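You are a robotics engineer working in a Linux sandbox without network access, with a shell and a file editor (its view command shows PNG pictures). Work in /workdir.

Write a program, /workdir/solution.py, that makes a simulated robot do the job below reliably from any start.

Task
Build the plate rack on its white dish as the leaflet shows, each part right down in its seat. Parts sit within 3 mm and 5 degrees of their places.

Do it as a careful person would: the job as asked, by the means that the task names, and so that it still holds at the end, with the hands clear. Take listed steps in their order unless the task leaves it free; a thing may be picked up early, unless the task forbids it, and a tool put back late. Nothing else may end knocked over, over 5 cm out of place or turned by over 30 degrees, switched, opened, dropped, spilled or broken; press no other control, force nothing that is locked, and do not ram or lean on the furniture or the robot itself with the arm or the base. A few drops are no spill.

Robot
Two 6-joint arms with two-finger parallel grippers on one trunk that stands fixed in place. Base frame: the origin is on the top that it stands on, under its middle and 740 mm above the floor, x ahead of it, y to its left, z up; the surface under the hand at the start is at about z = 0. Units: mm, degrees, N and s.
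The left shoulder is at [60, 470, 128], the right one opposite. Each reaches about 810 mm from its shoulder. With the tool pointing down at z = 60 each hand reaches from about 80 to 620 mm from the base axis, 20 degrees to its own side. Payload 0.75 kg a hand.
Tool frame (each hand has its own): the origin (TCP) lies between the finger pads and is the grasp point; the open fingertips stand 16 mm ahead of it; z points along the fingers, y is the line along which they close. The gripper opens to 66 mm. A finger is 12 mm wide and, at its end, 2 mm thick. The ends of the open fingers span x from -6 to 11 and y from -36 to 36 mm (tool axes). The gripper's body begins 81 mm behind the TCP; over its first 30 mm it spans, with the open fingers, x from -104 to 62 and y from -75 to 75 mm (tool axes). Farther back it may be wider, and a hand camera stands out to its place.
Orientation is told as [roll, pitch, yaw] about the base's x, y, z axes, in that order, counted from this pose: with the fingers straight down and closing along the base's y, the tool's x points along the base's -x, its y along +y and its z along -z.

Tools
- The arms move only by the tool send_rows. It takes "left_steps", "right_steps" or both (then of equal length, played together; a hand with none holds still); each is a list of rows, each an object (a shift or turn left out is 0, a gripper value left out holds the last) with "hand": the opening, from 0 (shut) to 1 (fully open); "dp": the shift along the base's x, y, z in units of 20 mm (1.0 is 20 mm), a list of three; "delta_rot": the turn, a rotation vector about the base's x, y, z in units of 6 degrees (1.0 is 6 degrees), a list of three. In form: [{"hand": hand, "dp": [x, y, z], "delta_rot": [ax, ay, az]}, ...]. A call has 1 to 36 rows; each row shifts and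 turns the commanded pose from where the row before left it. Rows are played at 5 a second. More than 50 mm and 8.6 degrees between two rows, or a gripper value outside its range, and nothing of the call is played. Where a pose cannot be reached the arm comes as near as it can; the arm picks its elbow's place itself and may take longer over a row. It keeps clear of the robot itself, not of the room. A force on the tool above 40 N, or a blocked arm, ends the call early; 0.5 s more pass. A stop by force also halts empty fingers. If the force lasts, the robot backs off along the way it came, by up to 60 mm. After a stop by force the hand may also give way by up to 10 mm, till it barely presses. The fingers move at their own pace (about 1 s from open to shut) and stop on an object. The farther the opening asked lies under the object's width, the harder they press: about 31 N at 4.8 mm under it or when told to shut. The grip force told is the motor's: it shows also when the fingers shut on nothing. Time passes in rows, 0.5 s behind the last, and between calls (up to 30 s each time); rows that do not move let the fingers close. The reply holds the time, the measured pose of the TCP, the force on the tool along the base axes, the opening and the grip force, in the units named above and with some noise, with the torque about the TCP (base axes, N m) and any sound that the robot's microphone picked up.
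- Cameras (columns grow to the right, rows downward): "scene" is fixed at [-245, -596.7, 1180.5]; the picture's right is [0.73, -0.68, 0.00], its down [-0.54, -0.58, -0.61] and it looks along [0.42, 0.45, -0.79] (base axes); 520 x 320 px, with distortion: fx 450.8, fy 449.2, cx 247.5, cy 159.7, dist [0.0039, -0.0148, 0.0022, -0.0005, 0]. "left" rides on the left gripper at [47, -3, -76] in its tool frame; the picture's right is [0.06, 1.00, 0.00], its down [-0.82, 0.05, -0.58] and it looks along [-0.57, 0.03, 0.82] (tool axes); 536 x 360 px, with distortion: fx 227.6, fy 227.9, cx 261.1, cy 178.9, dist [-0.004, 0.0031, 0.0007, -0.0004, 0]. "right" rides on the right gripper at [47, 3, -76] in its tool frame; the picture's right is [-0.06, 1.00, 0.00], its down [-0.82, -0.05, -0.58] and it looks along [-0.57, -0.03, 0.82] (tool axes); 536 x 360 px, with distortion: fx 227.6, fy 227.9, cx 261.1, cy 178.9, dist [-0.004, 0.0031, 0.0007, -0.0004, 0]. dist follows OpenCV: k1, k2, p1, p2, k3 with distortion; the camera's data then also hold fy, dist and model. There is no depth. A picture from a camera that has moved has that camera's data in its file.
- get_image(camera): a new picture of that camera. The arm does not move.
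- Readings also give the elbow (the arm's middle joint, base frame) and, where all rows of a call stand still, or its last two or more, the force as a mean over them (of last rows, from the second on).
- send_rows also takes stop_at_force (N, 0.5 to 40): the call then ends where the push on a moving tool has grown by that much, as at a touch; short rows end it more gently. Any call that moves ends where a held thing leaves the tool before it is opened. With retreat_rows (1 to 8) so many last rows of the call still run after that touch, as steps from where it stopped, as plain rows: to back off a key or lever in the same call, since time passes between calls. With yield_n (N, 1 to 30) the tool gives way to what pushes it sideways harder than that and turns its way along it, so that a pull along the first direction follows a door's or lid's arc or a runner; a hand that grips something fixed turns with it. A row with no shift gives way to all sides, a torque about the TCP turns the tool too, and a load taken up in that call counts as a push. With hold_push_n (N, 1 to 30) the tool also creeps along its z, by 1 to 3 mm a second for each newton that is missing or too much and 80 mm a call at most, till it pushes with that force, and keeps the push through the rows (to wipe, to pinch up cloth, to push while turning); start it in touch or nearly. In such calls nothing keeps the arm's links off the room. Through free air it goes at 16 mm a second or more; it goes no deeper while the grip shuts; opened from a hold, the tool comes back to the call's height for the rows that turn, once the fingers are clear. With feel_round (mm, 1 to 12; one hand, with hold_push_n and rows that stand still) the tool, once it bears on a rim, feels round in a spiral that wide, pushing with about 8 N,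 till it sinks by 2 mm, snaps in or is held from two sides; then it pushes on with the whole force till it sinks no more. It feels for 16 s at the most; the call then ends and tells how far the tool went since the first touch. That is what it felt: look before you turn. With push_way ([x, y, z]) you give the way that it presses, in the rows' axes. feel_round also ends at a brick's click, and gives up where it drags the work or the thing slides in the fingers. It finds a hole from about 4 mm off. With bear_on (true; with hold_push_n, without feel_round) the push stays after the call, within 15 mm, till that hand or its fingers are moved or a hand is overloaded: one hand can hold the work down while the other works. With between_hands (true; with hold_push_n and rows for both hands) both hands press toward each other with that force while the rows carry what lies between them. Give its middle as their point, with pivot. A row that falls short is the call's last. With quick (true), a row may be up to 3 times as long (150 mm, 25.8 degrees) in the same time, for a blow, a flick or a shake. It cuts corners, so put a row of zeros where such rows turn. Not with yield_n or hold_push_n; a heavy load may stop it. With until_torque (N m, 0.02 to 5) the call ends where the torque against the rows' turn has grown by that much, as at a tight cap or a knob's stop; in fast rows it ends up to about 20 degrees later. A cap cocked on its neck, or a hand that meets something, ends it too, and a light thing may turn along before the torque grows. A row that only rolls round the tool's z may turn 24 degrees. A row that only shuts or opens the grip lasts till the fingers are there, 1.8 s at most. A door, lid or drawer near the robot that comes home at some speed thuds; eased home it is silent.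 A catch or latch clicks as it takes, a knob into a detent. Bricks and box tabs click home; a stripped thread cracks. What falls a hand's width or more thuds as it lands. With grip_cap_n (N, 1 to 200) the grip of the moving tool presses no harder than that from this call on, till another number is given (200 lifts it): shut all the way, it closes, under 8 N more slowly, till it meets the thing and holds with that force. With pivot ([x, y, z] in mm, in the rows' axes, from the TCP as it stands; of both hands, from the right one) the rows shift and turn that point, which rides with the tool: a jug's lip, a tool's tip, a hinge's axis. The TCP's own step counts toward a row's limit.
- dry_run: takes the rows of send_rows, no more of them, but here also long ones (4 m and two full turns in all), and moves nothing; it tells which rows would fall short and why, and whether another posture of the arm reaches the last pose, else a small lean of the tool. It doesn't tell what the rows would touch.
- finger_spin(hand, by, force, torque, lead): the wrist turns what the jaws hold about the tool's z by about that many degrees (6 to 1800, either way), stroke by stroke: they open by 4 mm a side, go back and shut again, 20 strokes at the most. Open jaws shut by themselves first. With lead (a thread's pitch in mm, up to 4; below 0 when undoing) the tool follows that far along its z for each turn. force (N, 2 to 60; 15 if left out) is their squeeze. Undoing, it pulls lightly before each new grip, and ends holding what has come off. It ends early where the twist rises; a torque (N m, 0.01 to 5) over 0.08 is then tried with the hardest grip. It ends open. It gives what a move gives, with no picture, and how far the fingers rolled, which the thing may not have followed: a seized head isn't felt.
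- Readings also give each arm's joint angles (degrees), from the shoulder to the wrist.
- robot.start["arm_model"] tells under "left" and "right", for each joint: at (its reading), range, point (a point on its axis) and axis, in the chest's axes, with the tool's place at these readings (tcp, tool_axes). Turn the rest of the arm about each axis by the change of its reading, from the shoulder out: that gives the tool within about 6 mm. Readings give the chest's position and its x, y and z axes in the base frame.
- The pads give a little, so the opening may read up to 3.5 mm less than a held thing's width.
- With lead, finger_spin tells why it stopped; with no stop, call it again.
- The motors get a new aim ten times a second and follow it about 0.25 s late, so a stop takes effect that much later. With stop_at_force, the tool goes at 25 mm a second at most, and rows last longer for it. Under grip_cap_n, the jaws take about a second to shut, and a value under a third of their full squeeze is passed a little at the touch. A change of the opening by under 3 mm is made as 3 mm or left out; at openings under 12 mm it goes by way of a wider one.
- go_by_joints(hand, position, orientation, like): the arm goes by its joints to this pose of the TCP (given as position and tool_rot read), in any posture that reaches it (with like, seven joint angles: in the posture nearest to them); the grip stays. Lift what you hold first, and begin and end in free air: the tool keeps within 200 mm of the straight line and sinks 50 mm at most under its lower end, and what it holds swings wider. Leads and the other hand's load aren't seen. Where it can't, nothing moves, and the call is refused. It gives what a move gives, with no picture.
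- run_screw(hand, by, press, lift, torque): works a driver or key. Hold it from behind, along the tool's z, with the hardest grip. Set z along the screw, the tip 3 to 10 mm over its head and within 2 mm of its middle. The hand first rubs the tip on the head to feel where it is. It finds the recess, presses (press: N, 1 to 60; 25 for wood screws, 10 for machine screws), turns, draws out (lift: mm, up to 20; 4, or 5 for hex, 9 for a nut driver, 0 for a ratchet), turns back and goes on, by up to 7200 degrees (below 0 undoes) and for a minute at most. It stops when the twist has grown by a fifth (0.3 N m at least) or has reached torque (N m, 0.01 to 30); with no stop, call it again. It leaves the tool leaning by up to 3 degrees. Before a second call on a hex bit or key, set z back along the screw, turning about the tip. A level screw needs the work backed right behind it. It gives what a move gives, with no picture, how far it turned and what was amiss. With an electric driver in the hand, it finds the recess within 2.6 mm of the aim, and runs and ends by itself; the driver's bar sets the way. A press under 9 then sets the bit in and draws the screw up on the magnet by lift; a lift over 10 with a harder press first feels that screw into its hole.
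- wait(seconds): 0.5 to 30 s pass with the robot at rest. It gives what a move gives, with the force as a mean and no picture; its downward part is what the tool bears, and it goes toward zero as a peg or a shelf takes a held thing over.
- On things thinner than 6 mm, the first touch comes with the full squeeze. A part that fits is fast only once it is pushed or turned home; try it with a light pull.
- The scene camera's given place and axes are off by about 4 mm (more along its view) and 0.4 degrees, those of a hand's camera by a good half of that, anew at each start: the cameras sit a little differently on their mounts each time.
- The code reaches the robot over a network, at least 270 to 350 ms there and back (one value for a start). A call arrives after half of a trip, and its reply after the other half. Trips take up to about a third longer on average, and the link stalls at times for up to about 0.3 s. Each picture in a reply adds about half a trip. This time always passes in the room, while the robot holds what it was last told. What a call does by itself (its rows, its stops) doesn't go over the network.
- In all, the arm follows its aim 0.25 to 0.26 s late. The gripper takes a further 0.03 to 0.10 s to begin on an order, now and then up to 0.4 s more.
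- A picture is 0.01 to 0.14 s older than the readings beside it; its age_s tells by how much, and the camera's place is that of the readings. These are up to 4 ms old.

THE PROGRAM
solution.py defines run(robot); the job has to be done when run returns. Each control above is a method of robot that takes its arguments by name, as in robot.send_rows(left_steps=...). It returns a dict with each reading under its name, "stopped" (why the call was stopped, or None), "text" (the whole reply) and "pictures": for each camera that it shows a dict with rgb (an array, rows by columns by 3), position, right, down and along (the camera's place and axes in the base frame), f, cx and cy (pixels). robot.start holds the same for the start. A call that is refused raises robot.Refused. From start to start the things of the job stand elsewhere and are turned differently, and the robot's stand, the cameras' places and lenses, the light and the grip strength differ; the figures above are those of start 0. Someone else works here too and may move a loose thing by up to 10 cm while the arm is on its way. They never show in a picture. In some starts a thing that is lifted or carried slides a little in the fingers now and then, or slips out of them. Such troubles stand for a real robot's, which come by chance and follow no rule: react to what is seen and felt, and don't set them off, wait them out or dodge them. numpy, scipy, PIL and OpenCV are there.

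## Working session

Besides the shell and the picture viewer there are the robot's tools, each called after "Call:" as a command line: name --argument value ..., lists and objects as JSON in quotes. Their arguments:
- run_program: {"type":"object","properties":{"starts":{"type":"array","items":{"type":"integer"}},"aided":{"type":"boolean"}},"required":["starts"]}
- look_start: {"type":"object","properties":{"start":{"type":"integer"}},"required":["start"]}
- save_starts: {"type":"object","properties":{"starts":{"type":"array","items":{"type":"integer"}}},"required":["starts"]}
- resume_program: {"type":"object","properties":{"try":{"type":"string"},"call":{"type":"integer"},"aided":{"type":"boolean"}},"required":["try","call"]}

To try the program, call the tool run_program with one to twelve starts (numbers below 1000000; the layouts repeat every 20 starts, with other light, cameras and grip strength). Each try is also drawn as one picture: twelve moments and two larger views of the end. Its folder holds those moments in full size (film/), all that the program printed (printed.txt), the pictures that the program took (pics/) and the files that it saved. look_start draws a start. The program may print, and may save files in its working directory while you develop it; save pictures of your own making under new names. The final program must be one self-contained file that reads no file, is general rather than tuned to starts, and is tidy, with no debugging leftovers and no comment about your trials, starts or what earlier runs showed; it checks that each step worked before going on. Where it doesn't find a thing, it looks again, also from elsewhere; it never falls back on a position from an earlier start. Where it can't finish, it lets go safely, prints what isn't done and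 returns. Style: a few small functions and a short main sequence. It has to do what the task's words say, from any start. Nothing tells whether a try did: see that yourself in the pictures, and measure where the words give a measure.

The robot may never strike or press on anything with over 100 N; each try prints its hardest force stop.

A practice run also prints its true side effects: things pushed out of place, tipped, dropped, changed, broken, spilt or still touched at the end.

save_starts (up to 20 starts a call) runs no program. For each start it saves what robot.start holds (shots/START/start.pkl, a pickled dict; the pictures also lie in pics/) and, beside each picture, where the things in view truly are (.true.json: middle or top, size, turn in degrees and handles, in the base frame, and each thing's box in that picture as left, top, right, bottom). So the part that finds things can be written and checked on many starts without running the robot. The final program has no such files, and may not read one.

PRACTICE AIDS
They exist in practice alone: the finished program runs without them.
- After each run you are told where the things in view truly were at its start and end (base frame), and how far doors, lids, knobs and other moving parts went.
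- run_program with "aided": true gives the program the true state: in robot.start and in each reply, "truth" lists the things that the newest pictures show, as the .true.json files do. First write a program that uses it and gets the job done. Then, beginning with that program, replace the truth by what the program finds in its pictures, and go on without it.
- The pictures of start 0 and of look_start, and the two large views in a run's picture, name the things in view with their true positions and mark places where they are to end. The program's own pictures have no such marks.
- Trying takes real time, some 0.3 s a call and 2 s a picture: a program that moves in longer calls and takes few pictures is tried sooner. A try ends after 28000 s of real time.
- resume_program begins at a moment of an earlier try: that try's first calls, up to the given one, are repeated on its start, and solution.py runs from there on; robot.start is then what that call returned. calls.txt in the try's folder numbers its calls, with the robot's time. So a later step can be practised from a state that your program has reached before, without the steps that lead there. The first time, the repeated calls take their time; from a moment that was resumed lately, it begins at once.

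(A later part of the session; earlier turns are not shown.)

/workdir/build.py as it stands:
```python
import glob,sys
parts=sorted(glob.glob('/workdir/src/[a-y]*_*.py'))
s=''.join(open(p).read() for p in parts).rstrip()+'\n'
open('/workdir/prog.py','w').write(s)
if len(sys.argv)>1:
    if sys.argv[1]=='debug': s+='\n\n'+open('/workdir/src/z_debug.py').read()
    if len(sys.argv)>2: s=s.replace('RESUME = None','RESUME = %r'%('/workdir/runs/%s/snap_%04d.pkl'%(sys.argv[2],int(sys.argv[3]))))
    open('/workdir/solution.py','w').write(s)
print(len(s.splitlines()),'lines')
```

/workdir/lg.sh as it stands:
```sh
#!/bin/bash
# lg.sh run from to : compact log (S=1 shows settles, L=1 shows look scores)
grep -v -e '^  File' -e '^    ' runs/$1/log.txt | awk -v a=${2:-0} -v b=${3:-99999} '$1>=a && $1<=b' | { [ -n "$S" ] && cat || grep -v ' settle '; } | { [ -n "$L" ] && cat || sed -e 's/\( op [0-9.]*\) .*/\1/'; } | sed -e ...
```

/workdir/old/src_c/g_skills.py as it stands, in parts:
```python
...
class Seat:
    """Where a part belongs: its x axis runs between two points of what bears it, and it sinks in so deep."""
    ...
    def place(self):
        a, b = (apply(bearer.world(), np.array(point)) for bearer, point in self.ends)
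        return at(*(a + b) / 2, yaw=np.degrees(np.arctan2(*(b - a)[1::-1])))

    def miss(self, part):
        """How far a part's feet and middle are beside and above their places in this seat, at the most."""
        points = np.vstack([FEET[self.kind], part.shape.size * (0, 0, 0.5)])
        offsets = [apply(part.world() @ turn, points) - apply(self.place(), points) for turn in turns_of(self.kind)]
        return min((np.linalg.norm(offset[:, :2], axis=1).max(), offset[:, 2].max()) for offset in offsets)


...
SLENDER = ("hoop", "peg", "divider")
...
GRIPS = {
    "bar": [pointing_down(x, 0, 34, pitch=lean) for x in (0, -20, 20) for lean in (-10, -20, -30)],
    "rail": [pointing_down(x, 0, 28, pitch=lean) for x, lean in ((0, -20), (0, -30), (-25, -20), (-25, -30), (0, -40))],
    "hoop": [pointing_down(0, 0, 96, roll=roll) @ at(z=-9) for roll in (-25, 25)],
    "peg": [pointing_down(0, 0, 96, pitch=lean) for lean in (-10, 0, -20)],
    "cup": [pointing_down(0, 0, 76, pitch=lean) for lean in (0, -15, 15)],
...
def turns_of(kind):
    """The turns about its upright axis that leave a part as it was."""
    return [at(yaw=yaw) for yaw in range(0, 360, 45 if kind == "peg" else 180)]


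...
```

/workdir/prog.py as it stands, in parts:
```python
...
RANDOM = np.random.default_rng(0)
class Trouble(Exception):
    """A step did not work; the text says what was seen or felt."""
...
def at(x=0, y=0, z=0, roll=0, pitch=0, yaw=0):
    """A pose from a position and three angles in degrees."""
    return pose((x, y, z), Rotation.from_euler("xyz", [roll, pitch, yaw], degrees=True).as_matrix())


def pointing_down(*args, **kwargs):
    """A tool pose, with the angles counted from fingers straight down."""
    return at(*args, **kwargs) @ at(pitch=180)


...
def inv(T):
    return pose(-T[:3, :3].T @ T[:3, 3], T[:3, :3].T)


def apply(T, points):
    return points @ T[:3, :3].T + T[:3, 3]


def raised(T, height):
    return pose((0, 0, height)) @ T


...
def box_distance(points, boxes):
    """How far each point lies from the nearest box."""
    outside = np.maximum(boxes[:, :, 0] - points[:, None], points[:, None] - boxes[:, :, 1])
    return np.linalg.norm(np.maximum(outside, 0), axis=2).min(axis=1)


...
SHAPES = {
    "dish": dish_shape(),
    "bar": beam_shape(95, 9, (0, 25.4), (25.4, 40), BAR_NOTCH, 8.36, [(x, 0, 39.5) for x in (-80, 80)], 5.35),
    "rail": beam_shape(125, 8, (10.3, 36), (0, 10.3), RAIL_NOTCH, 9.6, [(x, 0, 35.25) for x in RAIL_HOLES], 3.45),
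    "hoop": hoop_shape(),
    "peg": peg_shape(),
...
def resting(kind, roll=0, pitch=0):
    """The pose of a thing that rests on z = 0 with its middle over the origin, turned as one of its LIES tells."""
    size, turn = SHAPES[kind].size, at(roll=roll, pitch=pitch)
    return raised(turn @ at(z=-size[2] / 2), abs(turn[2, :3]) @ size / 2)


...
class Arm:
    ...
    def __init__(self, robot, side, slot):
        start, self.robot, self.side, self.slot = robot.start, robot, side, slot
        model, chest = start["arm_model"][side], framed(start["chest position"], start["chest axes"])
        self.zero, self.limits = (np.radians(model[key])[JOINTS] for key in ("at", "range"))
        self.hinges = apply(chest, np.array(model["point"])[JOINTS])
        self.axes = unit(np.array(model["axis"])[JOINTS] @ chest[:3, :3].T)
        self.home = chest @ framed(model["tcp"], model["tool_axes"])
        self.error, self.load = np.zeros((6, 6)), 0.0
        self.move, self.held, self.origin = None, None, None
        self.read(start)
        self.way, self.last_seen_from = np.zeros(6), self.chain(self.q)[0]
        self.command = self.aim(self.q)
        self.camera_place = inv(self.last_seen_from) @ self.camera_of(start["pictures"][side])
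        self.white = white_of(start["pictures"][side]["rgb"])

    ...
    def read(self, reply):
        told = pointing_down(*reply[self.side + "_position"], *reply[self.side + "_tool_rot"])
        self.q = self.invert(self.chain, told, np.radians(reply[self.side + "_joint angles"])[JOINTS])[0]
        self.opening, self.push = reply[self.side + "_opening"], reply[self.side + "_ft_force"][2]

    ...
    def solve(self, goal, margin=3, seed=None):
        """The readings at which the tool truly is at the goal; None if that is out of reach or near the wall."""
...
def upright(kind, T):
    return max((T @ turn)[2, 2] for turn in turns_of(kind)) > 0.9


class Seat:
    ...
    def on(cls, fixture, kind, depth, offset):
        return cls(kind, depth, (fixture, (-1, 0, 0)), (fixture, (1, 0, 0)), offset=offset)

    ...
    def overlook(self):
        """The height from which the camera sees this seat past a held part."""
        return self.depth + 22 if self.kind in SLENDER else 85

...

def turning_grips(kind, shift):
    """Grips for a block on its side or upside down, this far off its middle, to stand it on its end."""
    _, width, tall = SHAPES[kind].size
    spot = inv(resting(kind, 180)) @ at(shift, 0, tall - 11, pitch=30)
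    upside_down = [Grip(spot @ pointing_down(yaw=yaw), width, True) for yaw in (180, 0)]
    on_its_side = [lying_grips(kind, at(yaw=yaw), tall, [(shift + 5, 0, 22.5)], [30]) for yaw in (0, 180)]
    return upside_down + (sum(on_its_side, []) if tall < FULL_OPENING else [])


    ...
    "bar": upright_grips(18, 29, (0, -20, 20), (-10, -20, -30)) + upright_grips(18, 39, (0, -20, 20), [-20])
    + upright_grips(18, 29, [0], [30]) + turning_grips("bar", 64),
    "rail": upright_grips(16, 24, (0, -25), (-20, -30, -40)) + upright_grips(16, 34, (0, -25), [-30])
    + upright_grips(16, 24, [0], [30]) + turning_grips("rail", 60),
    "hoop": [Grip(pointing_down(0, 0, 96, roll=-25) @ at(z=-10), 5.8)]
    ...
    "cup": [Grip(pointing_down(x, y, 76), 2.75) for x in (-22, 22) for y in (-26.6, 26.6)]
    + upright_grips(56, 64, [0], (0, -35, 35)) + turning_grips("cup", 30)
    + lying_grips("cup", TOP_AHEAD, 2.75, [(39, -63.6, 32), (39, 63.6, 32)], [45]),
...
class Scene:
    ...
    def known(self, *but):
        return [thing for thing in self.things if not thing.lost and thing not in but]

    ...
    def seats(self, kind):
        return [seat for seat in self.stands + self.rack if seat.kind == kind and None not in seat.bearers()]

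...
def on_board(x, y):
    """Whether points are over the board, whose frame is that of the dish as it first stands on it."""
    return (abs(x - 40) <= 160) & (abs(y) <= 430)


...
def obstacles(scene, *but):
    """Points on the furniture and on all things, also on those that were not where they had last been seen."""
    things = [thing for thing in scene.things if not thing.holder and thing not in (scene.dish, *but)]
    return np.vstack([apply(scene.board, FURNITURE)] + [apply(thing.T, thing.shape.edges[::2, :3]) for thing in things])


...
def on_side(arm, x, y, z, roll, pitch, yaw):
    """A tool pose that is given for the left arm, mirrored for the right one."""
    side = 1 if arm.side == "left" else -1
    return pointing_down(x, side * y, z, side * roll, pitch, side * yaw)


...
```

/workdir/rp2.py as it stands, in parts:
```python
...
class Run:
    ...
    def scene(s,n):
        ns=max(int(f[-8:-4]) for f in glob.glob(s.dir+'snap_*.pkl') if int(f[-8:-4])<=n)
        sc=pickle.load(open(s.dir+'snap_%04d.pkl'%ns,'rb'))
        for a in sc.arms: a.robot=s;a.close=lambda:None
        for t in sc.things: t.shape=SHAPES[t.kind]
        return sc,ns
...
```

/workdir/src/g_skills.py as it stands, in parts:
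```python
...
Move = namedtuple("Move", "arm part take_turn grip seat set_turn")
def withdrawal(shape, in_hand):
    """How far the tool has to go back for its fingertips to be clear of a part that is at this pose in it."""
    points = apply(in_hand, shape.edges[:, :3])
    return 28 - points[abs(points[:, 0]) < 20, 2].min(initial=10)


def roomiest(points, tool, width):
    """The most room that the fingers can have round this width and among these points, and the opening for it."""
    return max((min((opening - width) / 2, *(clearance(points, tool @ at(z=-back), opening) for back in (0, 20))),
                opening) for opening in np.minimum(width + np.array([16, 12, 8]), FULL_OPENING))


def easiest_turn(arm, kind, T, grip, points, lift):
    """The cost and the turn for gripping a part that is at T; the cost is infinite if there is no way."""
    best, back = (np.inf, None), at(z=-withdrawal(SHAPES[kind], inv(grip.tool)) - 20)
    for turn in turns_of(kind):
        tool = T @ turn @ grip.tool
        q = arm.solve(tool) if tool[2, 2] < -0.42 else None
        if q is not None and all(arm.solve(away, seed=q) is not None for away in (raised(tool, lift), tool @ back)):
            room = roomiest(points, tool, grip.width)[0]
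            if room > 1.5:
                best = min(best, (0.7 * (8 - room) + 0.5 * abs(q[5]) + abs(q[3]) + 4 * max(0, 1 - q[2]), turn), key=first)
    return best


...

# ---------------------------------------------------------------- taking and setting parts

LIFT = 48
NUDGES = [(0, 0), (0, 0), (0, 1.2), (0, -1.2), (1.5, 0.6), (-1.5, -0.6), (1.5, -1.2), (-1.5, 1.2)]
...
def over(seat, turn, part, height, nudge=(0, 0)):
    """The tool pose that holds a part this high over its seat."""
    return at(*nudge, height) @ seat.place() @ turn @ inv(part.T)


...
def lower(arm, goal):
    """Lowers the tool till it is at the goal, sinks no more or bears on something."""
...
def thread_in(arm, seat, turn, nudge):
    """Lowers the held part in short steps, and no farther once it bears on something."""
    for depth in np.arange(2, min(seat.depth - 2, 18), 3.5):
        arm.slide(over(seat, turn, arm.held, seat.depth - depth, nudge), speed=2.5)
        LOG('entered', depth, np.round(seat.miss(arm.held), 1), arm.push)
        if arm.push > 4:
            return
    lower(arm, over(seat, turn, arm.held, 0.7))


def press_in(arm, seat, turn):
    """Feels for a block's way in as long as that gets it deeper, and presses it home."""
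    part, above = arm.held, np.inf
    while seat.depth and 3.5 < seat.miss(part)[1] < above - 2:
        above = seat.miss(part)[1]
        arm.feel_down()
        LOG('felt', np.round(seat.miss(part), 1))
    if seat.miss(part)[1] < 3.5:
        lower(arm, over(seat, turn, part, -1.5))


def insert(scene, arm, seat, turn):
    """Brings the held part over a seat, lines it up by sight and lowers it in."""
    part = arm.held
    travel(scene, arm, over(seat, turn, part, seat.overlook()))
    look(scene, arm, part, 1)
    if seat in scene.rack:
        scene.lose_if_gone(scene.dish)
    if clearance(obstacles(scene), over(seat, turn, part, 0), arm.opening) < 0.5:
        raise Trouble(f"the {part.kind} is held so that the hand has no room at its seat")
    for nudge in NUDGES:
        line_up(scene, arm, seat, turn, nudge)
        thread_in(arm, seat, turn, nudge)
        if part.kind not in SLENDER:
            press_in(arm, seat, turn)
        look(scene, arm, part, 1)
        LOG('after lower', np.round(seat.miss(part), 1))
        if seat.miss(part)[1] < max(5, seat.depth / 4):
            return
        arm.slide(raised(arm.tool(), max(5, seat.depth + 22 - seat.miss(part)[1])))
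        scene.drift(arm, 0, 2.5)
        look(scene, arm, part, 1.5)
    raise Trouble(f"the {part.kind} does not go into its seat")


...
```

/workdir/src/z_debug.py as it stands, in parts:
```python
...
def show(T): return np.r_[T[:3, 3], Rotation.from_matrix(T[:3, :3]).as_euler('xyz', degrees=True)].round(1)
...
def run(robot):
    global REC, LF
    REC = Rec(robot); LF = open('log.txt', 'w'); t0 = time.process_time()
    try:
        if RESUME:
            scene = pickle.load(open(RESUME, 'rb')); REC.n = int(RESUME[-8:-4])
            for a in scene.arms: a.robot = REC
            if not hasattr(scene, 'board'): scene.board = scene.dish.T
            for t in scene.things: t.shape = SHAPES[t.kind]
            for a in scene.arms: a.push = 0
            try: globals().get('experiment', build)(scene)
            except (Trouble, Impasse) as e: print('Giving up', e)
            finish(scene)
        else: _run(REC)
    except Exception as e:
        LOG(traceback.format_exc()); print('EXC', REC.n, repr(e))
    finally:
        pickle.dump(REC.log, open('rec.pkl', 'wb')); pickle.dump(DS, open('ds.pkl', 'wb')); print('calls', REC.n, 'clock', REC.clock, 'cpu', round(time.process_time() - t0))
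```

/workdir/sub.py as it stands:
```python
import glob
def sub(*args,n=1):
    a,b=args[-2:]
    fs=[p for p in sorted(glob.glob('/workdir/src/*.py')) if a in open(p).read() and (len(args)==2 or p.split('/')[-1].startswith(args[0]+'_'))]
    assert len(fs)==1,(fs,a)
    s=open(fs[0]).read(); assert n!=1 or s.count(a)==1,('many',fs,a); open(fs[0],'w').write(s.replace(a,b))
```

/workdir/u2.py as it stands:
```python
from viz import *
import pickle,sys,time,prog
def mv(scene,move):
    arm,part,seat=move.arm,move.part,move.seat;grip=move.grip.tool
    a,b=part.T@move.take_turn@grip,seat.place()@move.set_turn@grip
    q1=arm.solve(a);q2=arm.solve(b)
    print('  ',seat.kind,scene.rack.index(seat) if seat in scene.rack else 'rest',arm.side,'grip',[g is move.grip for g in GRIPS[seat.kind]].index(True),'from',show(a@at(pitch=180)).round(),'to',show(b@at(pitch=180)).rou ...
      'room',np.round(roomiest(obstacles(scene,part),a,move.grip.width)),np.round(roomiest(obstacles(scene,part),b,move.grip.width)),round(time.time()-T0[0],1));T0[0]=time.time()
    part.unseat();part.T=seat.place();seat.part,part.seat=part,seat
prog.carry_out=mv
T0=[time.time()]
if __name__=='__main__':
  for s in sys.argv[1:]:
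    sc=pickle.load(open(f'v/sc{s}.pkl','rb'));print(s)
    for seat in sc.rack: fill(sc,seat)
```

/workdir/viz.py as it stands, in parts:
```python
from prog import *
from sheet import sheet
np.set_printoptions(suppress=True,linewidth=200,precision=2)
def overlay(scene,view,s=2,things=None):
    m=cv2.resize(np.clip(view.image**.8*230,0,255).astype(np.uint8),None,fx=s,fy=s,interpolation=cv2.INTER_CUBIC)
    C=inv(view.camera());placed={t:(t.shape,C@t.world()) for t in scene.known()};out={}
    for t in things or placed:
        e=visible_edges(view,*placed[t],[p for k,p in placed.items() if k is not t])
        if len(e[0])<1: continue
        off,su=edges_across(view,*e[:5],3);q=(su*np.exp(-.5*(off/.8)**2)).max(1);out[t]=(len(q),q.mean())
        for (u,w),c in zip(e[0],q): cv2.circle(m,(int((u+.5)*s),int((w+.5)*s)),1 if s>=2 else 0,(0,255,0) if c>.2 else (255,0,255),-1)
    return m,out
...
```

```bash
cd /workdir && for f in runs/0*/log.txt; do grep -H -n -e '!!' -e 'left the fingers' -e 'slipped' $f | grep -v -e 'force on the tool' -e 'push on' -e 'grown' -e 'TROUBLE' -e 'STAGED' | cut -c1-200; done | sed -e 's/runs\///' -e 's/\/log.txt:[0-9]*://' -e 's/; the commanded pose is now the measured one//' | head -70; ls -d runs/0*/log.txt | wc -l
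```

```text
013_start7  51   145 !! stopped in row 10 (left hand): it sank and bears again, or is held from two sides []
014_start3 106   263 !! stopped in row 5 (right hand): it sank and bears again, or is held from two sides []
014_start3 137   336 !! stopped in row 5 (right hand): it sank and bears again, or is held from two sides []
014_start3    raise Trouble(f"the {part.kind} has left the fingers")
014_start3<run_path>.Trouble: the hoop has left the fingers
014_start7 182   425 !! stopped in row 5 (left hand): the held thing left the tool []
014_start7    raise Trouble(f"the {part.kind} has left the fingers")
014_start7<run_path>.Trouble: the hoop has left the fingers
016_start8 131   317 !! stopped in row 5 (right hand): it sank and bears again, or is held from two sides []
017_start14 659  1528 !! stopped in row 11 (right hand): the held thing left the tool []
017_start14 740  1730 !! stopped in row 9 (left hand): the arm was blocked (hand on something outside) []
017_start14 742  1734 !! stopped in row 5 (left hand): the held thing left the tool []
017_start3 114   282 !! stopped in row 4 (right hand): it sank and bears again, or is held from two sides []
018_start24 653  1363 SETBACK the hoop has left the fingers
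018_start27 313   666 !! stopped in row 4 (left hand): the held thing left the tool []
018_start28 174   465 !! stopped in row 5 (right hand): it sank and bears again, or is held from two sides []
018_start31 147   365 !! stopped in row 5 (right hand): it sank and bears again, or is held from two sides []
018_start31 568  1233 !! stopped in row 5 (right hand): it sank and bears again, or is held from two sides []
018_start32 104   272 !! stopped in row 5 (right hand): it sank and bears again, or is held from two sides []
018_start33 128   322 !! stopped in row 5 (right hand): it sank and bears again, or is held from two sides []
018_start36 104   275 !! stopped in row 4 (right hand): it sank and bears again, or is held from two sides []
018_start36 123   310 !! stopped in row 12 (right hand): the held thing left the tool []
018_start36 654  1430 !! stopped in row 5 (right hand): it sank and bears again, or is held from two sides []
018_start39 103   280 !! stopped in row 5 (right hand): it sank and bears again, or is held from two sides []
018_start39 133   364 !! stopped in row 5 (left hand): it sank and bears again, or is held from two sides []
018_start39 134   368 !! stopped in row 5 (left hand): it sank and bears again, or is held from two sides []
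022_start40 179   459 !! stopped in row 5 (right hand): it sank and bears again, or is held from two sides []
022_start40 617  1364 !! stopped in row 5 (right hand): it sank and bears again, or is held from two sides []
022_start41  52   156 !! stopped in row 5 (left hand): it sank and bears again, or is held from two sides []
022_start41 139   342 !! stopped in row 5 (right hand): it sank and bears again, or is held from two sides []
022_start44 101   274 !! stopped in row 5 (right hand): it sank and bears again, or is held from two sides []
022_start44 149   389 !! stopped in row 5 (right hand): it sank and bears again, or is held from two sides []
022_start45 110   282 !! stopped in row 5 (right hand): it sank and bears again, or is held from two sides []
022_start47  49   150 !! stopped in row 5 (left hand): it sank and bears again, or is held from two sides []
022_start47 251   845 !! stopped in row 5 (left hand): it sank and bears again, or is held from two sides []
022_start47 679  1760 !! stopped in row 5 (right hand): it sank and bears again, or is held from two sides []
022_start48 141   349 !! stopped in row 5 (right hand): it sank and bears again, or is held from two sides []
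022_start50 132   378 !! stopped in row 5 (right hand): it sank and bears again, or is held from two sides []
022_start50 161   439 !! stopped in row 5 (right hand): it sank and bears again, or is held from two sides []
022_start53  75   208 !! stopped in row 5 (left hand): it sank and bears again, or is held from two sides []
022_start53 114   292 !! stopped in row 10 (right hand): the held thing left the tool []
022_start53 153   400 !! stopped in row 5 (right hand): it sank and bears again, or is held from two sides []
022_start53 164   428 !! stopped in row 5 (right hand): it sank and bears again, or is held from two sides []
022_start53 439  1035 !! stopped in row 7 (left hand): the arm was blocked (upper arm on something outside) []
022_start53 506  1196 !! stopped in row 22 (left hand): the arm was blocked (upper arm on something outside) []
022_start53 563  1318 !! stopped in row 18 (left hand): the arm was blocked (upper arm on something outside) []
022_start54  57   177 !! stopped in row 6 (left hand): the arm was blocked []
022_start54 159   473 !! stopped in row 5 (right hand): it sank and bears again, or is held from two sides []
022_start54 617  1470 !! stopped in row 5 (right hand): it sank and bears again, or is held from two sides []
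022_start55  51   151 !! stopped in row 5 (left hand): it sank and bears again, or is held from two sides []
022_start55 153   384 !! stopped in row 5 (right hand): it sank and bears again, or is held from two sides []
023_start49 109   281 !! stopped in row 5 (right hand): it sank and bears again, or is held from two sides []
023_start49 143   365 !! stopped in row 5 (right hand): it sank and bears again, or is held from two sides []
023_start49 153   385 !! stopped in row 5 (right hand): it sank and bears again, or is held from two sides []
023_start49 165   424 !! stopped in row 5 (right hand): it sank and bears again, or is held from two sides []
023_start49 191   515 !! stopped in row 5 (right hand): it sank and bears again, or is held from two sides []
023_start49 209   578 !! stopped in row 5 (right hand): it sank and bears again, or is held from two sides []
023_start49 229   627 !! None ['heard: thud']
023_start56  40   130 SETBACK the bar has slipped in the fingers
023_start56 147   382 !! stopped in row 5 (right hand): it sank and bears again, or is held from two sides []
023_start56 182   454 !! stopped in row 5 (right hand): it sank and bears again, or is held from two sides []
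023_start56 352  1022 !! stopped in row 18 (left hand): the held thing left the tool []
023_start56 751  2069 !! None ['heard: thud']
023_start57  79   211 !! stopped in row 5 (left hand): it sank and bears again, or is held from two sides []
023_start57 140   334 !! stopped in row 5 (right hand): it sank and bears again, or is held from two sides []
023_start57 157   383 !! stopped in row 5 (right hand): it sank and bears again, or is held from two sides []
023_start57 615  1337 !! stopped in row 5 (right hand): it sank and bears again, or is held from two sides []
023_start57 633  1375 !! None ['heard: thud']
023_start60 120   296 !! stopped in row 5 (right hand): it sank and bears again, or is held from two sides []
023_start60 156   385 !! stopped in row 5 (right hand): it sank and bears again, or is held from two sides []
59
```

```bash
cd /workdir && for x in "014_start3" "014_start7" "017_start14" "018_start24" "018_start27" "018_start36" "022_start53" "023_start56"; do f=runs/$x/log.txt; n=$(grep -n -m1 -e 'held thing left the tool \[' -e 'has left the fingers' $f | cut -d: -f1); echo "== $x"; head -n $((n+12)) $f | tail -n 22 | grep -v -e '^  File' -e '^    [a-z]' -e settle -e guess| sed -e 's/  */ /g' -e 's/\( op [0-9.]*\) .*/\1/' | cut -c1-150 | tail -12; done
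```

```text
== 014_start3
 149 365 look l [ 290.9 416.8 139.5 -154.8 -0.4 179.2] op 21.4
 149 365 hoop [289. 404.4 19.9 0. -0.2 179.3] dish: [-15.9 405.5 4. 0. -0.2 179.9] true [291. 404. 69.] yaw -90.0 tilt 0 err [-1.2 1.6 0.3]
 151 368 look l [ 289.6 403.9 113.2 -154.8 -0.4 179.3] op 21.4
 151 368 hoop [288.8 404.9 20.1 -0.1 -0.3 179.4] dish: [-15.9 405.8 4.2 -0.1 -0.2 180. ] true [291. 404. 69.] yaw -90.0 tilt 0 err [-1.2 1.7 0.5]
 153 374 TROUBLE in pick the hoop has left the fingers
 153 374 Traceback (most recent call last):
 ~~~~^^^^^
 ~~~~~^^^^^^^^^^^^^^^^^^^^^^^^^^^^^^^^^^^^
 ~~~~^^^^^^^^^^^^^^^^^^^^
== 014_start7
 179 418 look l [ 305.6 -6. 170.7 -152.4 -0.2 -179.6] op 1.7
 179 418 hoop held [ 0.2 44.2 82.1 -152.1 0.3 -179.9] dish: [ 0.9 -4.8 61.3 0.3 -0.2 0.5] true [306. -6. 129.] yaw -90.0 tilt 2 err [ 0.2 0.9 -2.3]
 181 425 lowered [ 1.9 -4.3 6.5]
 182 425 !! stopped in row 5 (left hand): the held thing left the tool; the commanded pose is now the measured one []
 182 430 send {'hold_push_n': 9, 'push_way': [0, 0, -1], 'feel_round': 2.5} ['the left tool went since the first touch: [-1.3, 0.8, -13.0]'] [0.6, -0.
 182 430 felt [-0.3 -1.6 -6.8]
 182 430 TROUBLE in insert the hoop has left the fingers
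 182 430 Traceback (most recent call last):
 ~~~~^^^^^
 ~~~~~^^^^^^^^^^^^^^^^^^^^^^^^^^^^^^^^^^^^
 ~~~~^^^^^^^^^^^^^^^^^^^^
== 017_start14
 0 0 travel room 30 height 276 2
 1 4 travel room 30 height 220 2
 3 7 travel room 30 height 218 2
 5 11 travel room 30 height 220 2
 7 15 travel room 30 height 190 2
 9 22 travel room 30 height 190 2
 11 26 travel room 30 height 222 2
 13 30 travel room 30 height 229 2
 14 36 travel room 30 height 220 2
 16 41 travel room 30 height 218 2
 18 45 travel room 30 height 220 2
 20 49 travel room 30 height 190 2
== 018_start24
 653 1363 SETBACK the hoop has left the fingers
 653 1363 > free_hand
 654 1364 > let_go
 655 1366 send {'grip_cap_n': 1} [] [-0.4, -1.1, 11.7]
 656 1367 send {'grip_cap_n': 200} [] [0.0, -0.5, 1.0]
 656 1367 ease B 0.0 3.9
 659 1373 > find
 659 1373 travel room 30 height 190 2
 661 1377 look l [ 296.2 113.3 211.7 178.8 -20.6 -179.5] op 66.1
 661 1377 travel room 30 height 190 2
 663 1384 look l [454.7 179.8 169.3 179.1 -0.4 90.3] op 66.1
 663 1384 travel room 30 height 200 2
== 018_start27
 0 0 travel room 30 height 223 2
 1 5 travel room 30 height 220 2
 3 7 travel room 30 height 218 2
 5 11 travel room 30 height 220 2
 7 16 travel room 30 height 190 2
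 9 22 travel room 30 height 190 2
 11 27 travel room 30 height 221 2
 13 30 travel room 30 height 230 2
 14 36 travel room 30 height 220 2
 16 41 travel room 30 height 218 2
 18 45 travel room 30 height 220 2
 20 50 travel room 30 height 190 2
== 018_start36
 0 0 travel room 30 height 277 2
 1 4 travel room 30 height 220 2
 3 7 travel room 30 height 219 2
 5 11 travel room 30 height 220 2
 7 15 travel room 30 height 190 2
 9 22 travel room 30 height 190 2
 11 26 travel room 30 height 219 2
 13 30 travel room 30 height 230 2
 14 36 travel room 30 height 220 2
 16 40 travel room 30 height 218 2
 18 45 travel room 30 height 220 2
 20 49 travel room 30 height 190 2
== 022_start53
 0 0 travel room 30 height 223 2
 1 4 travel room 30 height 220 2
 3 7 travel room 30 height 218 2
 5 11 travel room 30 height 220 2
 7 16 travel room 30 height 190 2
 9 22 travel room 30 height 190 2
 11 27 travel room 30 height 221 2
 13 31 travel room 30 height 231 2
 14 37 travel room 30 height 220 2
 16 42 travel room 30 height 219 2
 18 46 travel room 30 height 220 2
 20 50 travel room 30 height 190 2
== 023_start56
 0 0 travel room 30 height 223 2
 1 5 travel room 30 height 220 2
 3 8 travel room 30 height 218 2
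 5 12 travel room 30 height 220 2
 7 17 travel room 30 height 190 2
 9 23 travel room 30 height 190 2
 11 28 travel room 30 height 221 2
 13 32 travel room 30 height 231 2
 14 38 travel room 30 height 220 2
 16 43 travel room 30 height 218 2
 18 48 travel room 30 height 220 2
 20 52 travel room 30 height 190 2
```

```bash
cd /workdir && for x in "017_start14 659" "018_start24 653" "018_start27 313" "018_start36 123" "022_start53 114" "023_start56 352"; do set -- $x; echo "== $x"; ./lg.sh $1 $(($2-5)) $(($2+1)) | grep -v -e guess -e '^ *~' | cut -c1-190 | tail -8; done; ls runs/*/film.png | wc -l; grep -l "Setback" runs/0*/printed.txt | wc -l
```

```text
== 017_start14 659
658 1528 look r [211 -325.6 127.3 -179.6 -0.1 -142.9] op 55.4  cup held [-1 0 63.2 -179.7 0.2 -179.8] dish: [-106 -334.6 47.8 -0.2 -0.1 35.6] true [200 -334 106] yaw -54.0 tilt 0 err [-0.6 -
658 1528 > insert
658 1528 travel room 26 height 156 2
659 1528 !! stopped in row 11 (right hand): the held thing left the tool []
659 1533 TROUBLE in insert the right arm was stopped: stopped in row 11 (right hand): the held thing left the tool
659 1533 SETBACK the right arm was stopped: stopped in row 11 (right hand): the held thing left the tool
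659 1533 > free_hand
660 1534 > let_go
== 018_start24 653
649 1352 look l [309.2 87.7 163.1 -152.6 -0.9 180 ] op 1.4  hoop held [-4.4 43 84 -153.6 1.4 -179.4] dish: [0.6 80.7 52.5 -0.9 -0.6 0.1] true [304 101 119] yaw -89.0 tilt 20 err [1.6 -19.5 -
649 1352 entered [3.8 15.2] 20.5
653 1363 TROUBLE in insert the hoop has left the fingers
653 1363 SETBACK the hoop has left the fingers
653 1363 > free_hand
654 1364 > let_go
== 018_start27 313
310 658 look l [285.6 359.4 142.8 -150.5 3.3 -179 ] op 4.5  hoop held [3.4 45.7 89.2 -152.2 -3.3 179.9] dish: [-13.4 360.3 26.5 -1.7 -0.4 0.1] true [290 380 94] yaw -90.0 tilt 23 err [1.8 -1
310 658 entered [10.1 22.1] 26.30643503461902
313 666 !! stopped in row 4 (left hand): the held thing left the tool []
313 667 TROUBLE in insert the left arm was stopped: stopped in row 4 (left hand): the held thing left the tool
313 667 > let_go
314 669 ease A 3.8
== 018_start36 123
119 304 look r [495.9 -27.4 40.3 -179.3 20.2 -89.7] op 31.6  rail [495.3 -3.9 15.7 0.4 -0 -90 ] dish: [187.2 -2.4 0 0.5 -0 -90.1] true [492 -1 34] yaw -90.0 tilt 0 err [0.5 -1.4 0 ]
121 309 > grasp
122 310 > lift
123 310 !! stopped in row 12 (right hand): the held thing left the tool []
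123 314 TROUBLE in lift the right arm was stopped: stopped in row 12 (right hand): the held thing left the tool
123 314 SETBACK the right arm was stopped: stopped in row 12 (right hand): the held thing left the tool
123 314 > free_hand
124 316 > let_go
== 022_start53 114
112 289 > grasp
113 292 grasp off [1.3 0 0.3] [0 0.2 -0 ] op 15.7
113 292 > lift
114 292 !! stopped in row 10 (right hand): the held thing left the tool []
114 294 TROUBLE in lift the right arm was stopped: stopped in row 10 (right hand): the held thing left the tool
114 294 SETBACK the right arm was stopped: stopped in row 10 (right hand): the held thing left the tool
114 294 > free_hand
115 296 > let_go
== 023_start56 352
351 1022 look l [289.4 263.3 173.3 -155.4 -0.4 -179.7] op 4.7  hoop held [0.1 42.5 95.3 -153.4 0.3 179.8] dish: [-14.5 262.4 53.2 2 0.2 0.5] true [291 260 117] yaw -90.0 tilt 1 err [0.1 0.7 
351 1022 > insert
351 1022 travel room 30 height 253 2
352 1022 !! stopped in row 18 (left hand): the held thing left the tool []
352 1028 TROUBLE in insert the left arm was stopped: stopped in row 18 (left hand): the held thing left the tool
352 1028 SETBACK the left arm was stopped: stopped in row 18 (left hand): the held thing left the tool
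352 1028 > free_hand
353 1030 > let_go
78
34
```

```bash
cd /workdir && cp -r src old/src_i && cat > e10.py <<'E'
from sub import sub
s=open('src/g_skills.py').read()
a=s.index('def easiest_turn('); b=s.index('# ---------------------------------------------------------------- taking and setting')
s=s[:a]+'''@lru_cache(None)
def easiest_turn(scene, arm, part, rank, seat):
    """The cost and the turn for a grip on a part in a seat, or where it is; the cost is infinite if there is no way."""
    T, lift = (seat.place(), seat.overlook()) if seat else (part.T, LIFT)
    grip, best = GRIPS[part.kind][rank], (np.inf, None)
    back = at(z=-withdrawal(part.shape, inv(grip.tool)) - 20)
    for turn in turns_of(part.kind):
        tool = T @ turn @ grip.tool
        q = arm.solve(tool) if tool[2, 2] < -0.42 else None
        if q is not None and all(arm.solve(away, seed=q) is not None for away in (raised(tool, lift), tool @ back)):
            room = roomiest(obstacles(scene, part), tool, grip.width)[0]
            cost = 0.7 * (8 - room) + 0.5 * abs(q[5]) + abs(q[3]) + 4 * max(0, 1 - q[2])
            best = min(best, (cost, turn), key=first) if room > 1.5 else best
    return best


def easiest_move(scene, parts, source, seat):
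    """The easiest move that brings one of these parts from a source seat, or from where it is, into a seat."""
    best, fallen = (np.inf, None), {part: not upright(part.kind, source.place() if source else part.T) for part in parts}
    for (rank, grip), arm, part in product(enumerate(GRIPS[seat.kind]), scene.arms, parts):
        cost = 0.5 * rank + seat.setbacks * RANDOM.random()
        if cost < best[0] and (fallen[part] or not grip.for_fallen):
            take_cost, take_turn = easiest_turn(scene, arm, part, rank, source)
            if cost + take_cost < best[0]:
                set_cost, set_turn = easiest_turn(scene, arm, part, rank, seat)
                best = min(best, (cost + take_cost + set_cost, Move(arm, part, take_turn, grip, seat, set_turn)), key=first)
    return best[1]


def rests(scene, kind, lies):
    """Free places on the board where a part can be put in one of these ways, for a new grip."""
    shape, points = SHAPES[kind], apply(inv(scene.board), obstacles(scene))
    for x, y, yaw in RANDOM.uniform((-100, -400, 0), (180, 400, 360), (3000, 3)):
        T = at(x, y, yaw=yaw) @ resting(kind, *RANDOM.choice(lies))
        if (on_board(*apply(T, shape.edges[:, :3]).T[:2]).all()
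                and box_distance(apply(inv(T), points[points[:, 2] > 0]), shape.boxes).min() > 45):
            yield Seat.on(scene.dish, kind, 0, inv(scene.dish.T) @ scene.board @ T)


def first_move(scene, parts, source, seat, halfways, count):
    """The first of so many moves that bring one of these parts into the seat by way of halfway places, if any do."""
    if count == 1:
        return easiest_move(scene, parts, source, seat)
    for halfway in halfways:
        move = easiest_move(scene, parts, source, halfway)
        if move and first_move(scene, [move.part], halfway, seat, halfways, count - 1):
            return move
    return None


def next_move(scene, seat):
    """The first move of the shortest way to fill this seat."""
    kind, done = seat.kind, scene.rack[:scene.rack.index(seat)]
    parts = [part for part in scene.known() if part.kind == kind and part.seat not in done]
    parts = [part for part in parts if not part.seat and np.linalg.norm((part.T - seat.place())[:2, 3]) < 70] or parts
    halfways = [other for other in scene.seats(kind)[::-1] if not other.part and other is not seat]
    lies = [(90, 0)] if kind in SLENDER else [(0, 0), (0, 90), (0, 90), (90, 0)]
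    easiest_turn.cache_clear()
    for count, more in ((1, 0), (2, 0), (2, 120), (3, 0)):
        halfways += islice(rests(scene, kind, lies), more)
        move = first_move(scene, parts, None, seat, halfways, count)
        if move:
            return move
    raise Trouble(f"no arm can bring a {kind} to its seat")


'''+s[b:]
open('src/g_skills.py','w').write(s)
sub('''    for depth in np.arange(2, min(seat.depth - 2, 18), 3.5):''','''    for depth in np.arange(2, min(seat.depth - 2, 20), 3.5):''')
sub('''    lower(arm, over(seat, turn, arm.held, 0.7))''','''    lower(arm, over(seat, turn, arm.held, 0.7 if seat.kind in SLENDER else -1.5))''')
sub('''def press_in(arm, seat, turn):
    """Feels for a block's way in as long as that gets it deeper, and presses it home."""
    part, above = arm.held, np.inf
    while seat.depth and 3.5 < seat.miss(part)[1] < above - 2:''','''def feel_in(arm, seat):
    """Feels for the way in for a block that is caught, as long as that gets it deeper."""
    part, above = arm.held, np.inf
    while seat.depth and max(3.5, seat.depth / 4) < seat.miss(part)[1] < above - 2:''')
sub('''    if seat.miss(part)[1] < 3.5:
        lower(arm, over(seat, turn, part, -1.5))
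''','')
sub('press_in(arm, seat, turn)','feel_in(arm, seat)')
sub('''    for nudge in NUDGES:
''','''    for nudge in np.add(NUDGES, (0, 0.7 * arm.sign * (part.kind == "rail"))):
''')
sub('''    side = 1 if arm.side == "left" else -1
    return pointing_down(x, side * y, z, side * roll, pitch, side * yaw)''','''    return pointing_down(x, arm.sign * y, z, arm.sign * roll, pitch, arm.sign * yaw)''')
sub('''        self.error, self.load = np.zeros((6, 6)), 0.0''','''        self.error, self.load, self.sign = np.zeros((6, 6)), 0.0, np.sign(self.hinges[0, 1])''')
sub('''def turning_grips(kind, shift):
    """Grips for a block on its side or upside down, this far off its middle, to stand it on its end."""
    _, width, tall = SHAPES[kind].size
    spot = inv(resting(kind, 180)) @ at(shift, 0, tall - 11, pitch=30)''','''def turning_grips(kind, shift, lean):
    """Grips for a block on its side or upside down; those that lean near its end can stand it on the other."""
    _, width, tall = SHAPES[kind].size
    spot = inv(resting(kind, 180)) @ at(shift, 0, tall - 11, pitch=lean)''')
sub('''[(shift + 5, 0, 22.5)], [30])''','''[(shift + 5, 0, 22.5)], [lean])''')
sub('turning_grips("bar", 64)','turning_grips("bar", 64, 30) + turning_grips("bar", 0, 10)')
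sub('turning_grips("rail", 60)','turning_grips("rail", 60, 30) + turning_grips("rail", 0, 10)')
sub('turning_grips("cup", 30)','turning_grips("cup", 30, 30)')
sub('''            for a in scene.arms: a.push = 0''','''            for a in scene.arms: a.push = 0; a.sign = np.sign(a.hinges[0, 1])''')
E
python e10.py && python build.py && cat > u10.py <<'E'
from viz import *
import pickle,sys,prog,time
from u2 import mv,T0
def load(run,call):
    sc=pickle.load(open(f'runs/{run}/snap_%04d.pkl'%int(call),'rb'))
    for t in sc.things: t.shape=SHAPES[t.kind]
    for a in sc.arms: a.sign=np.sign(a.hinges[0,1])
    return sc
if __name__=='__main__':
  for seed in range(int(sys.argv[4]) if len(sys.argv)>4 else 1):
    sc=load(*sys.argv[1:3]);seat=sc.rack[int(sys.argv[3])];T0[0]=time.time()
    try:
        for _ in range(6):
            if not seat.part: mv(sc,next_move(sc,seat))
    except Trouble as e: print(e,time.time()-T0[0])
    print()
E
export OMP_NUM_THREADS=1; python u10.py 023_start74 59 1 3
```

```text
1609 lines
   bar rest left grip 22 from [548. 384.  21.   0.  10.  93.] to [434. 321.  39.   0.  10. -89.] [ 7. 34. 81. 10. 65. 93.] [ 27.  20. 101. -12.  65. -58.] room [ 7. 56.] [ 8. 56.] 13.6
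no arm can bring a bar to its seat 6.111333608627319

no arm can bring a bar to its seat 5.19993782043457

no arm can bring a bar to its seat 5.1065192222595215
```

```bash
cd /workdir && export OMP_NUM_THREADS=1; cat > u11.py <<'E'
from u10 import *
sc=load(*sys.argv[1:3]);seat=sc.rack[int(sys.argv[3])];kind=seat.kind
part=[t for t in sc.things if t.kind==kind and not t.seat][0]
def keys(s): return ' '.join('%s%d'%(a.side[0],r) for r in range(len(GRIPS[kind])) for a in sc.arms if easiest_turn(sc,a,part,r,s)[1] is not None)
print('seat',keys(seat));print('part',keys(None))
for lie in eval(sys.argv[4]):
    for r in islice(rests(sc,kind,[lie]),int(sys.argv[5])): print(lie,show(r.place()@at(z=part.shape.size[2]/2)),keys(r))
E
python u11.py 023_start74 59 1 "[(0,90),(90,0)]" 25 2>&1 | grep -v -i -e gimbal -e 'def show'
```

```text
seat l0 l1 l2 l3 l4 l5 l6 l7 l8 l9 l10 l11 l12
part l21 l22 l23 l24
(0, 90) [469.  252.5 111.1   6.4  90.    7.7] l13 l14 l17 l18
(0, 90) [448.3 384.7 111.1  22.8  90.    7.7] l13 l14 l15 l16
(0, 90) [431.2 338.5 111.1 -88.4  90.    7.7] l17 l18
(0, 90) [453.6 249.6 111.1 126.9  90.    7.7] l2 l5 l12 l13 l14 l16
(0, 90) [475.1 340.5 111.1  98.   90.    7.7] l2 l5 l8 l12 l15 l16
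(0, 90) [ 371.9 -245.4  111.   178.    90.     7.7] r17 r18
(0, 90) [ 370.8 -395.6  111.    89.2   90.     7.7] r2 r5 r8 r12 r13 r14 r15 r16
(0, 90) [421.2 331.9 111.1 -38.5  90.    7.7] l2 l5 l8 l12 l13 l14 l17 l18
(0, 90) [415.5 281.1 111.1 -42.7  90.    7.7] l2 l5 l8 l12 l13 l14 l17 l18
(0, 90) [ 308.2 -264.2  111.  -133.6   90.     7.7] r2 r5 r8 r12 r14 r17 r18
(0, 90) [ 366.9 -391.   111.   110.7   90.     7.7] r2 r5 r8 r12 r15 r16
(0, 90) [ 372.4 -247.8  111.    16.2   90.     7.7] r13 r14 r15 r16
(0, 90) [ 445.7  257.4  111.1 -133.5   90.     7.7] l15 l16 l17 l18
(0, 90) [462.8 258.1 111.1 -57.1  90.    7.7] l2 l5 l8 l12 l13 l14 l17 l18
(0, 90) [452.4 315.5 111.1 -10.   90.    7.7] l13 l14
(0, 90) [ 379.8 -247.4  111.   -35.    90.     7.7] r13 r14 r15 r16 r17 r18
(0, 90) [451.7 353.1 111.1 -86.9  90.    7.7] l17 l18
(0, 90) [424.4 264.1 111.1 -86.1  90.    7.7] l12 l17 l18
(0, 90) [445.3 311.  111.1 -19.8  90.    7.7] l13 l14 l17 l18
(0, 90) [ 447.8  312.   111.1 -176.3   90.     7.7] 
(0, 90) [471.1 241.7 111.1 -36.7  90.    7.7] l13 l14 l17 l18
(0, 90) [ 317.9 -261.9  111.    93.    90.     7.7] r15 r16
(0, 90) [ 367.9 -247.7  111.    91.4   90.     7.7] r15 r16
(0, 90) [455.  305.7 111.1 169.5  90.    7.7] 
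(0, 90) [457.4 287.7 111.1 175.2  90.    7.7] l15 l16
```

```bash
cd /workdir && export OMP_NUM_THREADS=1; cat > e11.py <<'E'
from sub import sub
sub('''def rests(scene, kind, lies):
    """Free places on the board where a part can be put in one of these ways, for a new grip."""
    shape, points = SHAPES[kind], apply(inv(scene.board), obstacles(scene))
    for x, y, yaw in RANDOM.uniform((-100, -400, 0), (180, 400, 360), (3000, 3)):
        T = at(x, y, yaw=yaw) @ resting(kind, *RANDOM.choice(lies))
        if (on_board(*apply(T, shape.edges[:, :3]).T[:2]).all()
                and box_distance(apply(inv(T), points[points[:, 2] > 0]), shape.boxes).min() > 45):
''','''def rests(scene, kind, lie):
    """Free places on the board where a part can be put like this for a new grip; the taller, the more room it gets."""
    shape, points = SHAPES[kind], apply(inv(scene.board), obstacles(scene))
    for x, y, yaw in RANDOM.uniform((-100, -400, 0), (180, 400, 360), (5000, 3)):
        T = at(x, y, yaw=yaw) @ resting(kind, *lie)
        edges = apply(T, shape.edges[:, :3])
        if (on_board(*edges.T[:2]).all()
                and box_distance(apply(inv(T), points[points[:, 2] > 0]), shape.boxes).min() > 15 + edges[:, 2].max() / 6):
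''')
sub('''    lies = [(90, 0)] if kind in SLENDER else [(0, 0), (0, 90), (0, 90), (90, 0)]
''','''    lies = [(90, 0)] if kind in SLENDER else [(0, 0), (0, 90), (90, 0)]
''')
sub('''((1, 0), (2, 0), (2, 120), (3, 0)):
        halfways += islice(rests(scene, kind, lies), more)''','''((1, 0), (2, 0), (2, 50), (3, 0)):
        halfways += [rest for lie in lies for rest in islice(rests(scene, kind, lie), more)]''')
sub('from itertools import chain, islice, product','from itertools import islice, product')
E
python e11.py; python build.py; python u10.py 023_start74 59 1 4 2>&1 | grep -v -i -e gimbal -e 'def show'
```

```text
1610 lines
   bar rest left grip 21 from [548. 384.  21.  -0. -10. -87.] to [449. 328.  39.   0. -10. -83.] [  7.  34.  81.  10.  65. -87.] [ 16.  17. 106.  10.  55. -75.] room [ 7. 56.] [ 8. 56.] 18.0
no arm can bring a bar to its seat 21.13500452041626

   bar rest left grip 22 from [548. 384.  21.   0.  10.  93.] to [457. 263.  39.   0.  10. -85.] [ 7. 34. 81. 10. 65. 93.] [ 32.  28.  87. -10.  71. -51.] room [ 7. 56.] [ 8. 56.] 23.2
no arm can bring a bar to its seat 22.36693263053894

   bar rest left grip 24 from [549. 374.  21.  -0.  10. -87.] to [417. 292.  39.   0.  10. -80.] [ 16.  37.  75. -11.  72. -69.] [ 31.  21. 100. -10.  67. -47.] room [ 8. 56.] [ 8. 56.] 19.5
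no arm can bring a bar to its seat 19.386699676513672

   bar rest left grip 21 from [548. 384.  21.  -0. -10. -87.] to [474. 278.  39.   0. -10. -94.] [  7.  34.  81.  10.  65. -87.] [ 21.  25.  93.  10.  60. -80.] room [ 7. 56.] [ 8. 56.] 17.9
no arm can bring a bar to its seat 24.29442024230957
```

```bash
cd /workdir && export OMP_NUM_THREADS=1; cat > e12.py <<'E'
from sub import sub
s=open('src/g_skills.py').read()
a=s.index('def rests('); b=s.index('# ---------------------------------------------------------------- taking and setting')
s=s[:a]+'''def rests(scene, part, lie):
    """Free places on the board where a part can be put like this for a new grip; the taller, the more room it gets."""
    shape, points = part.shape, apply(inv(scene.board), obstacles(scene, part))
    for x, y, yaw in RANDOM.uniform((-100, -400, 0), (180, 400, 360), (5000, 3)):
        T = at(x, y, yaw=yaw) @ resting(part.kind, *lie)
        edges = apply(T, shape.edges[:, :3])
        if on_board(*edges.T[:2]).all():
            if box_distance(apply(inv(T), points[points[:, 2] > 0]), shape.boxes).min() > 15 + edges[:, 2].max() / 6:
                yield Seat.on(scene.dish, part.kind, 0, inv(scene.dish.T) @ scene.board @ T)


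def first_move(scene, parts, source, seat, halfways, count):
    """The first of so many moves that bring one of these parts into the seat by way of halfway places, if any do."""
    if count == 1:
        return easiest_move(scene, parts, source, seat)
    for halfway in halfways:
        move = easiest_move(scene, parts, source, halfway)
        if move and first_move(scene, [move.part], halfway, seat, halfways, count - 1):
            return move
    return None


def first_moves(scene, parts, seat):
    """Tries ever longer ways into a seat: straight, by way of another seat, and by way of rests on the board."""
    halfways = [other for other in scene.seats(seat.kind)[::-1] if not other.part and other is not seat]
    yield from (first_move(scene, parts, None, seat, halfways, count) for count in (1, 2))
    for lie in [(90, 0)] if seat.kind in SLENDER else [(0, 0), (0, 90), (90, 0)]:
        halfways += islice(rests(scene, parts[0], lie), 50)
    yield from (first_move(scene, parts[:1], None, seat, halfways, count) for count in (2, 3))


def next_move(scene, seat):
    """The first move of the shortest way to fill this seat, with a part that lies loose at it before any other."""
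    done = scene.rack[:scene.rack.index(seat)]
    parts = [part for part in scene.known() if part.kind == seat.kind and part.seat not in done]
    near = [part for part in parts if not part.seat and np.linalg.norm((part.T - seat.place())[:2, 3]) < 70]
    easiest_turn.cache_clear()
    for move in filter(None, first_moves(scene, near or parts, seat)):
        return move
    raise Trouble(f"no arm can bring a {seat.kind} to its seat")


'''+s[b:]
open('src/g_skills.py','w').write(s)
E
python e12.py; python build.py; python u10.py 023_start74 59 1 4 2>&1 | grep -v -i -e gimbal -e 'def show'
```

```text
1614 lines
   bar rest left grip 21 from [548. 384.  21.  -0. -10. -87.] to [449. 328.  39.   0. -10. -83.] [  7.  34.  81.  10.  65. -87.] [ 16.  17. 106.  10.  55. -75.] room [ 7. 56.] [ 8. 56.] 16.8
   bar rest left grip 17 from [458. 255.  39.  -0. -30.  97.] to [ 452.  276.  180.    0.   60. -114.] [ 38.  40.  72. -22.  91. 137.] [ 48.  27.  81. -55. 101. -64.] room [ 7. 56.] [ 8. 56.] 25.3
   bar rest left grip 17 from [ 452.  276.  180.    0.   60. -114.] to [470. 256. 180.  -0.  60. 161.] [ 48.  27.  81. -55. 101. -64.] [ 33.  -5. 126. -96.  13. -80.] room [ 8. 56.] [ 8. 56.] 14.4
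   bar 1 left grip 12 from [ 485.  260.  111.    0.  -60. -109.] to [308. 137.  51.  -0.  30.   0.] [   6.   33.   83.   56.   88. -121.] [44. 32. 83. 19. 89. 38.] room [ 8. 34.] [ 8. 34.] 0.2

   bar rest left grip 22 from [548. 384.  21.   0.  10.  93.] to [465. 271.  39.   0.  10. -88.] [ 7. 34. 81. 10. 65. 93.] [ 31.  29.  87. -11.  71. -55.] room [ 7. 56.] [ 8. 56.] 18.5
   bar rest left grip 17 from [462. 345.  39.   0. -30. -88.] to [435. 276. 180.  -0.  60. 154.] [   5.   20.  107.   35.   57. -107.] [ 29. -12. 134.  39.  -1. 140.] room [ 8. 56.] [ 8. 56.] 13.6
   bar 1 left grip 2 from [451. 278. 111.  -0.  60.  64.] to [308. 137.  51.   0. -30.   0.] [ 5. 31. 88. 52. 93. 53.] [ 67.  14. 114. -41.  47.  91.] room [ 8. 34.] [ 8. 34.] 0.1

   bar rest left grip 21 from [548. 384.  21.  -0. -10. -87.] to [462. 289.  39.   0. -10. -94.] [  7.  34.  81.  10.  65. -87.] [ 21.  22.  98.  10.  59. -80.] room [ 7. 56.] [ 8. 56.] 19.3
   bar rest left grip 17 from [458. 216.  39.  -0. -30.  86.] to [415. 331. 180.  -0.  60. 135.] [ 43.  42.  68. -24.  91. 131.] [  5. -16. 137.  81.  36.  75.] room [ 8. 56.] [ 8. 56.] 13.0
   bar 1 left grip 2 from [431. 328. 111.  -0.  60.  45.] to [308. 137.  51.   0. -30.   0.] [  3.  35.  81.  41. 109.  43.] [ 67.  14. 114. -41.  47.  91.] room [ 8. 34.] [ 8. 34.] 0.1

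   bar rest left grip 22 from [548. 384.  21.   0.  10.  93.] to [447. 292.  39.   0.  10. -89.] [ 7. 34. 81. 10. 65. 93.] [ 30.  24.  94. -11.  68. -57.] room [ 7. 56.] [ 8. 56.] 22.0
   bar rest left grip 15 from [448. 228.  39.  -0. -30.  91.] to [ 426.  350.  180.   -0.   60. -175.] [ 42.  40.  71. -23.  91. 135.] [ 36. -15. 136. -84.  35. -77.] room [ 8. 56.] [ 8. 56.] 18.1
   bar 1 left grip 2 from [440. 342. 111.   0.  60. -85.] to [308. 137.  51.   0. -30.   0.] [ 38.  36.  79. -44. 109. -46.] [ 67.  14. 114. -41.  47.  91.] room [ 8. 34.] [ 8. 34.] 0.3
```

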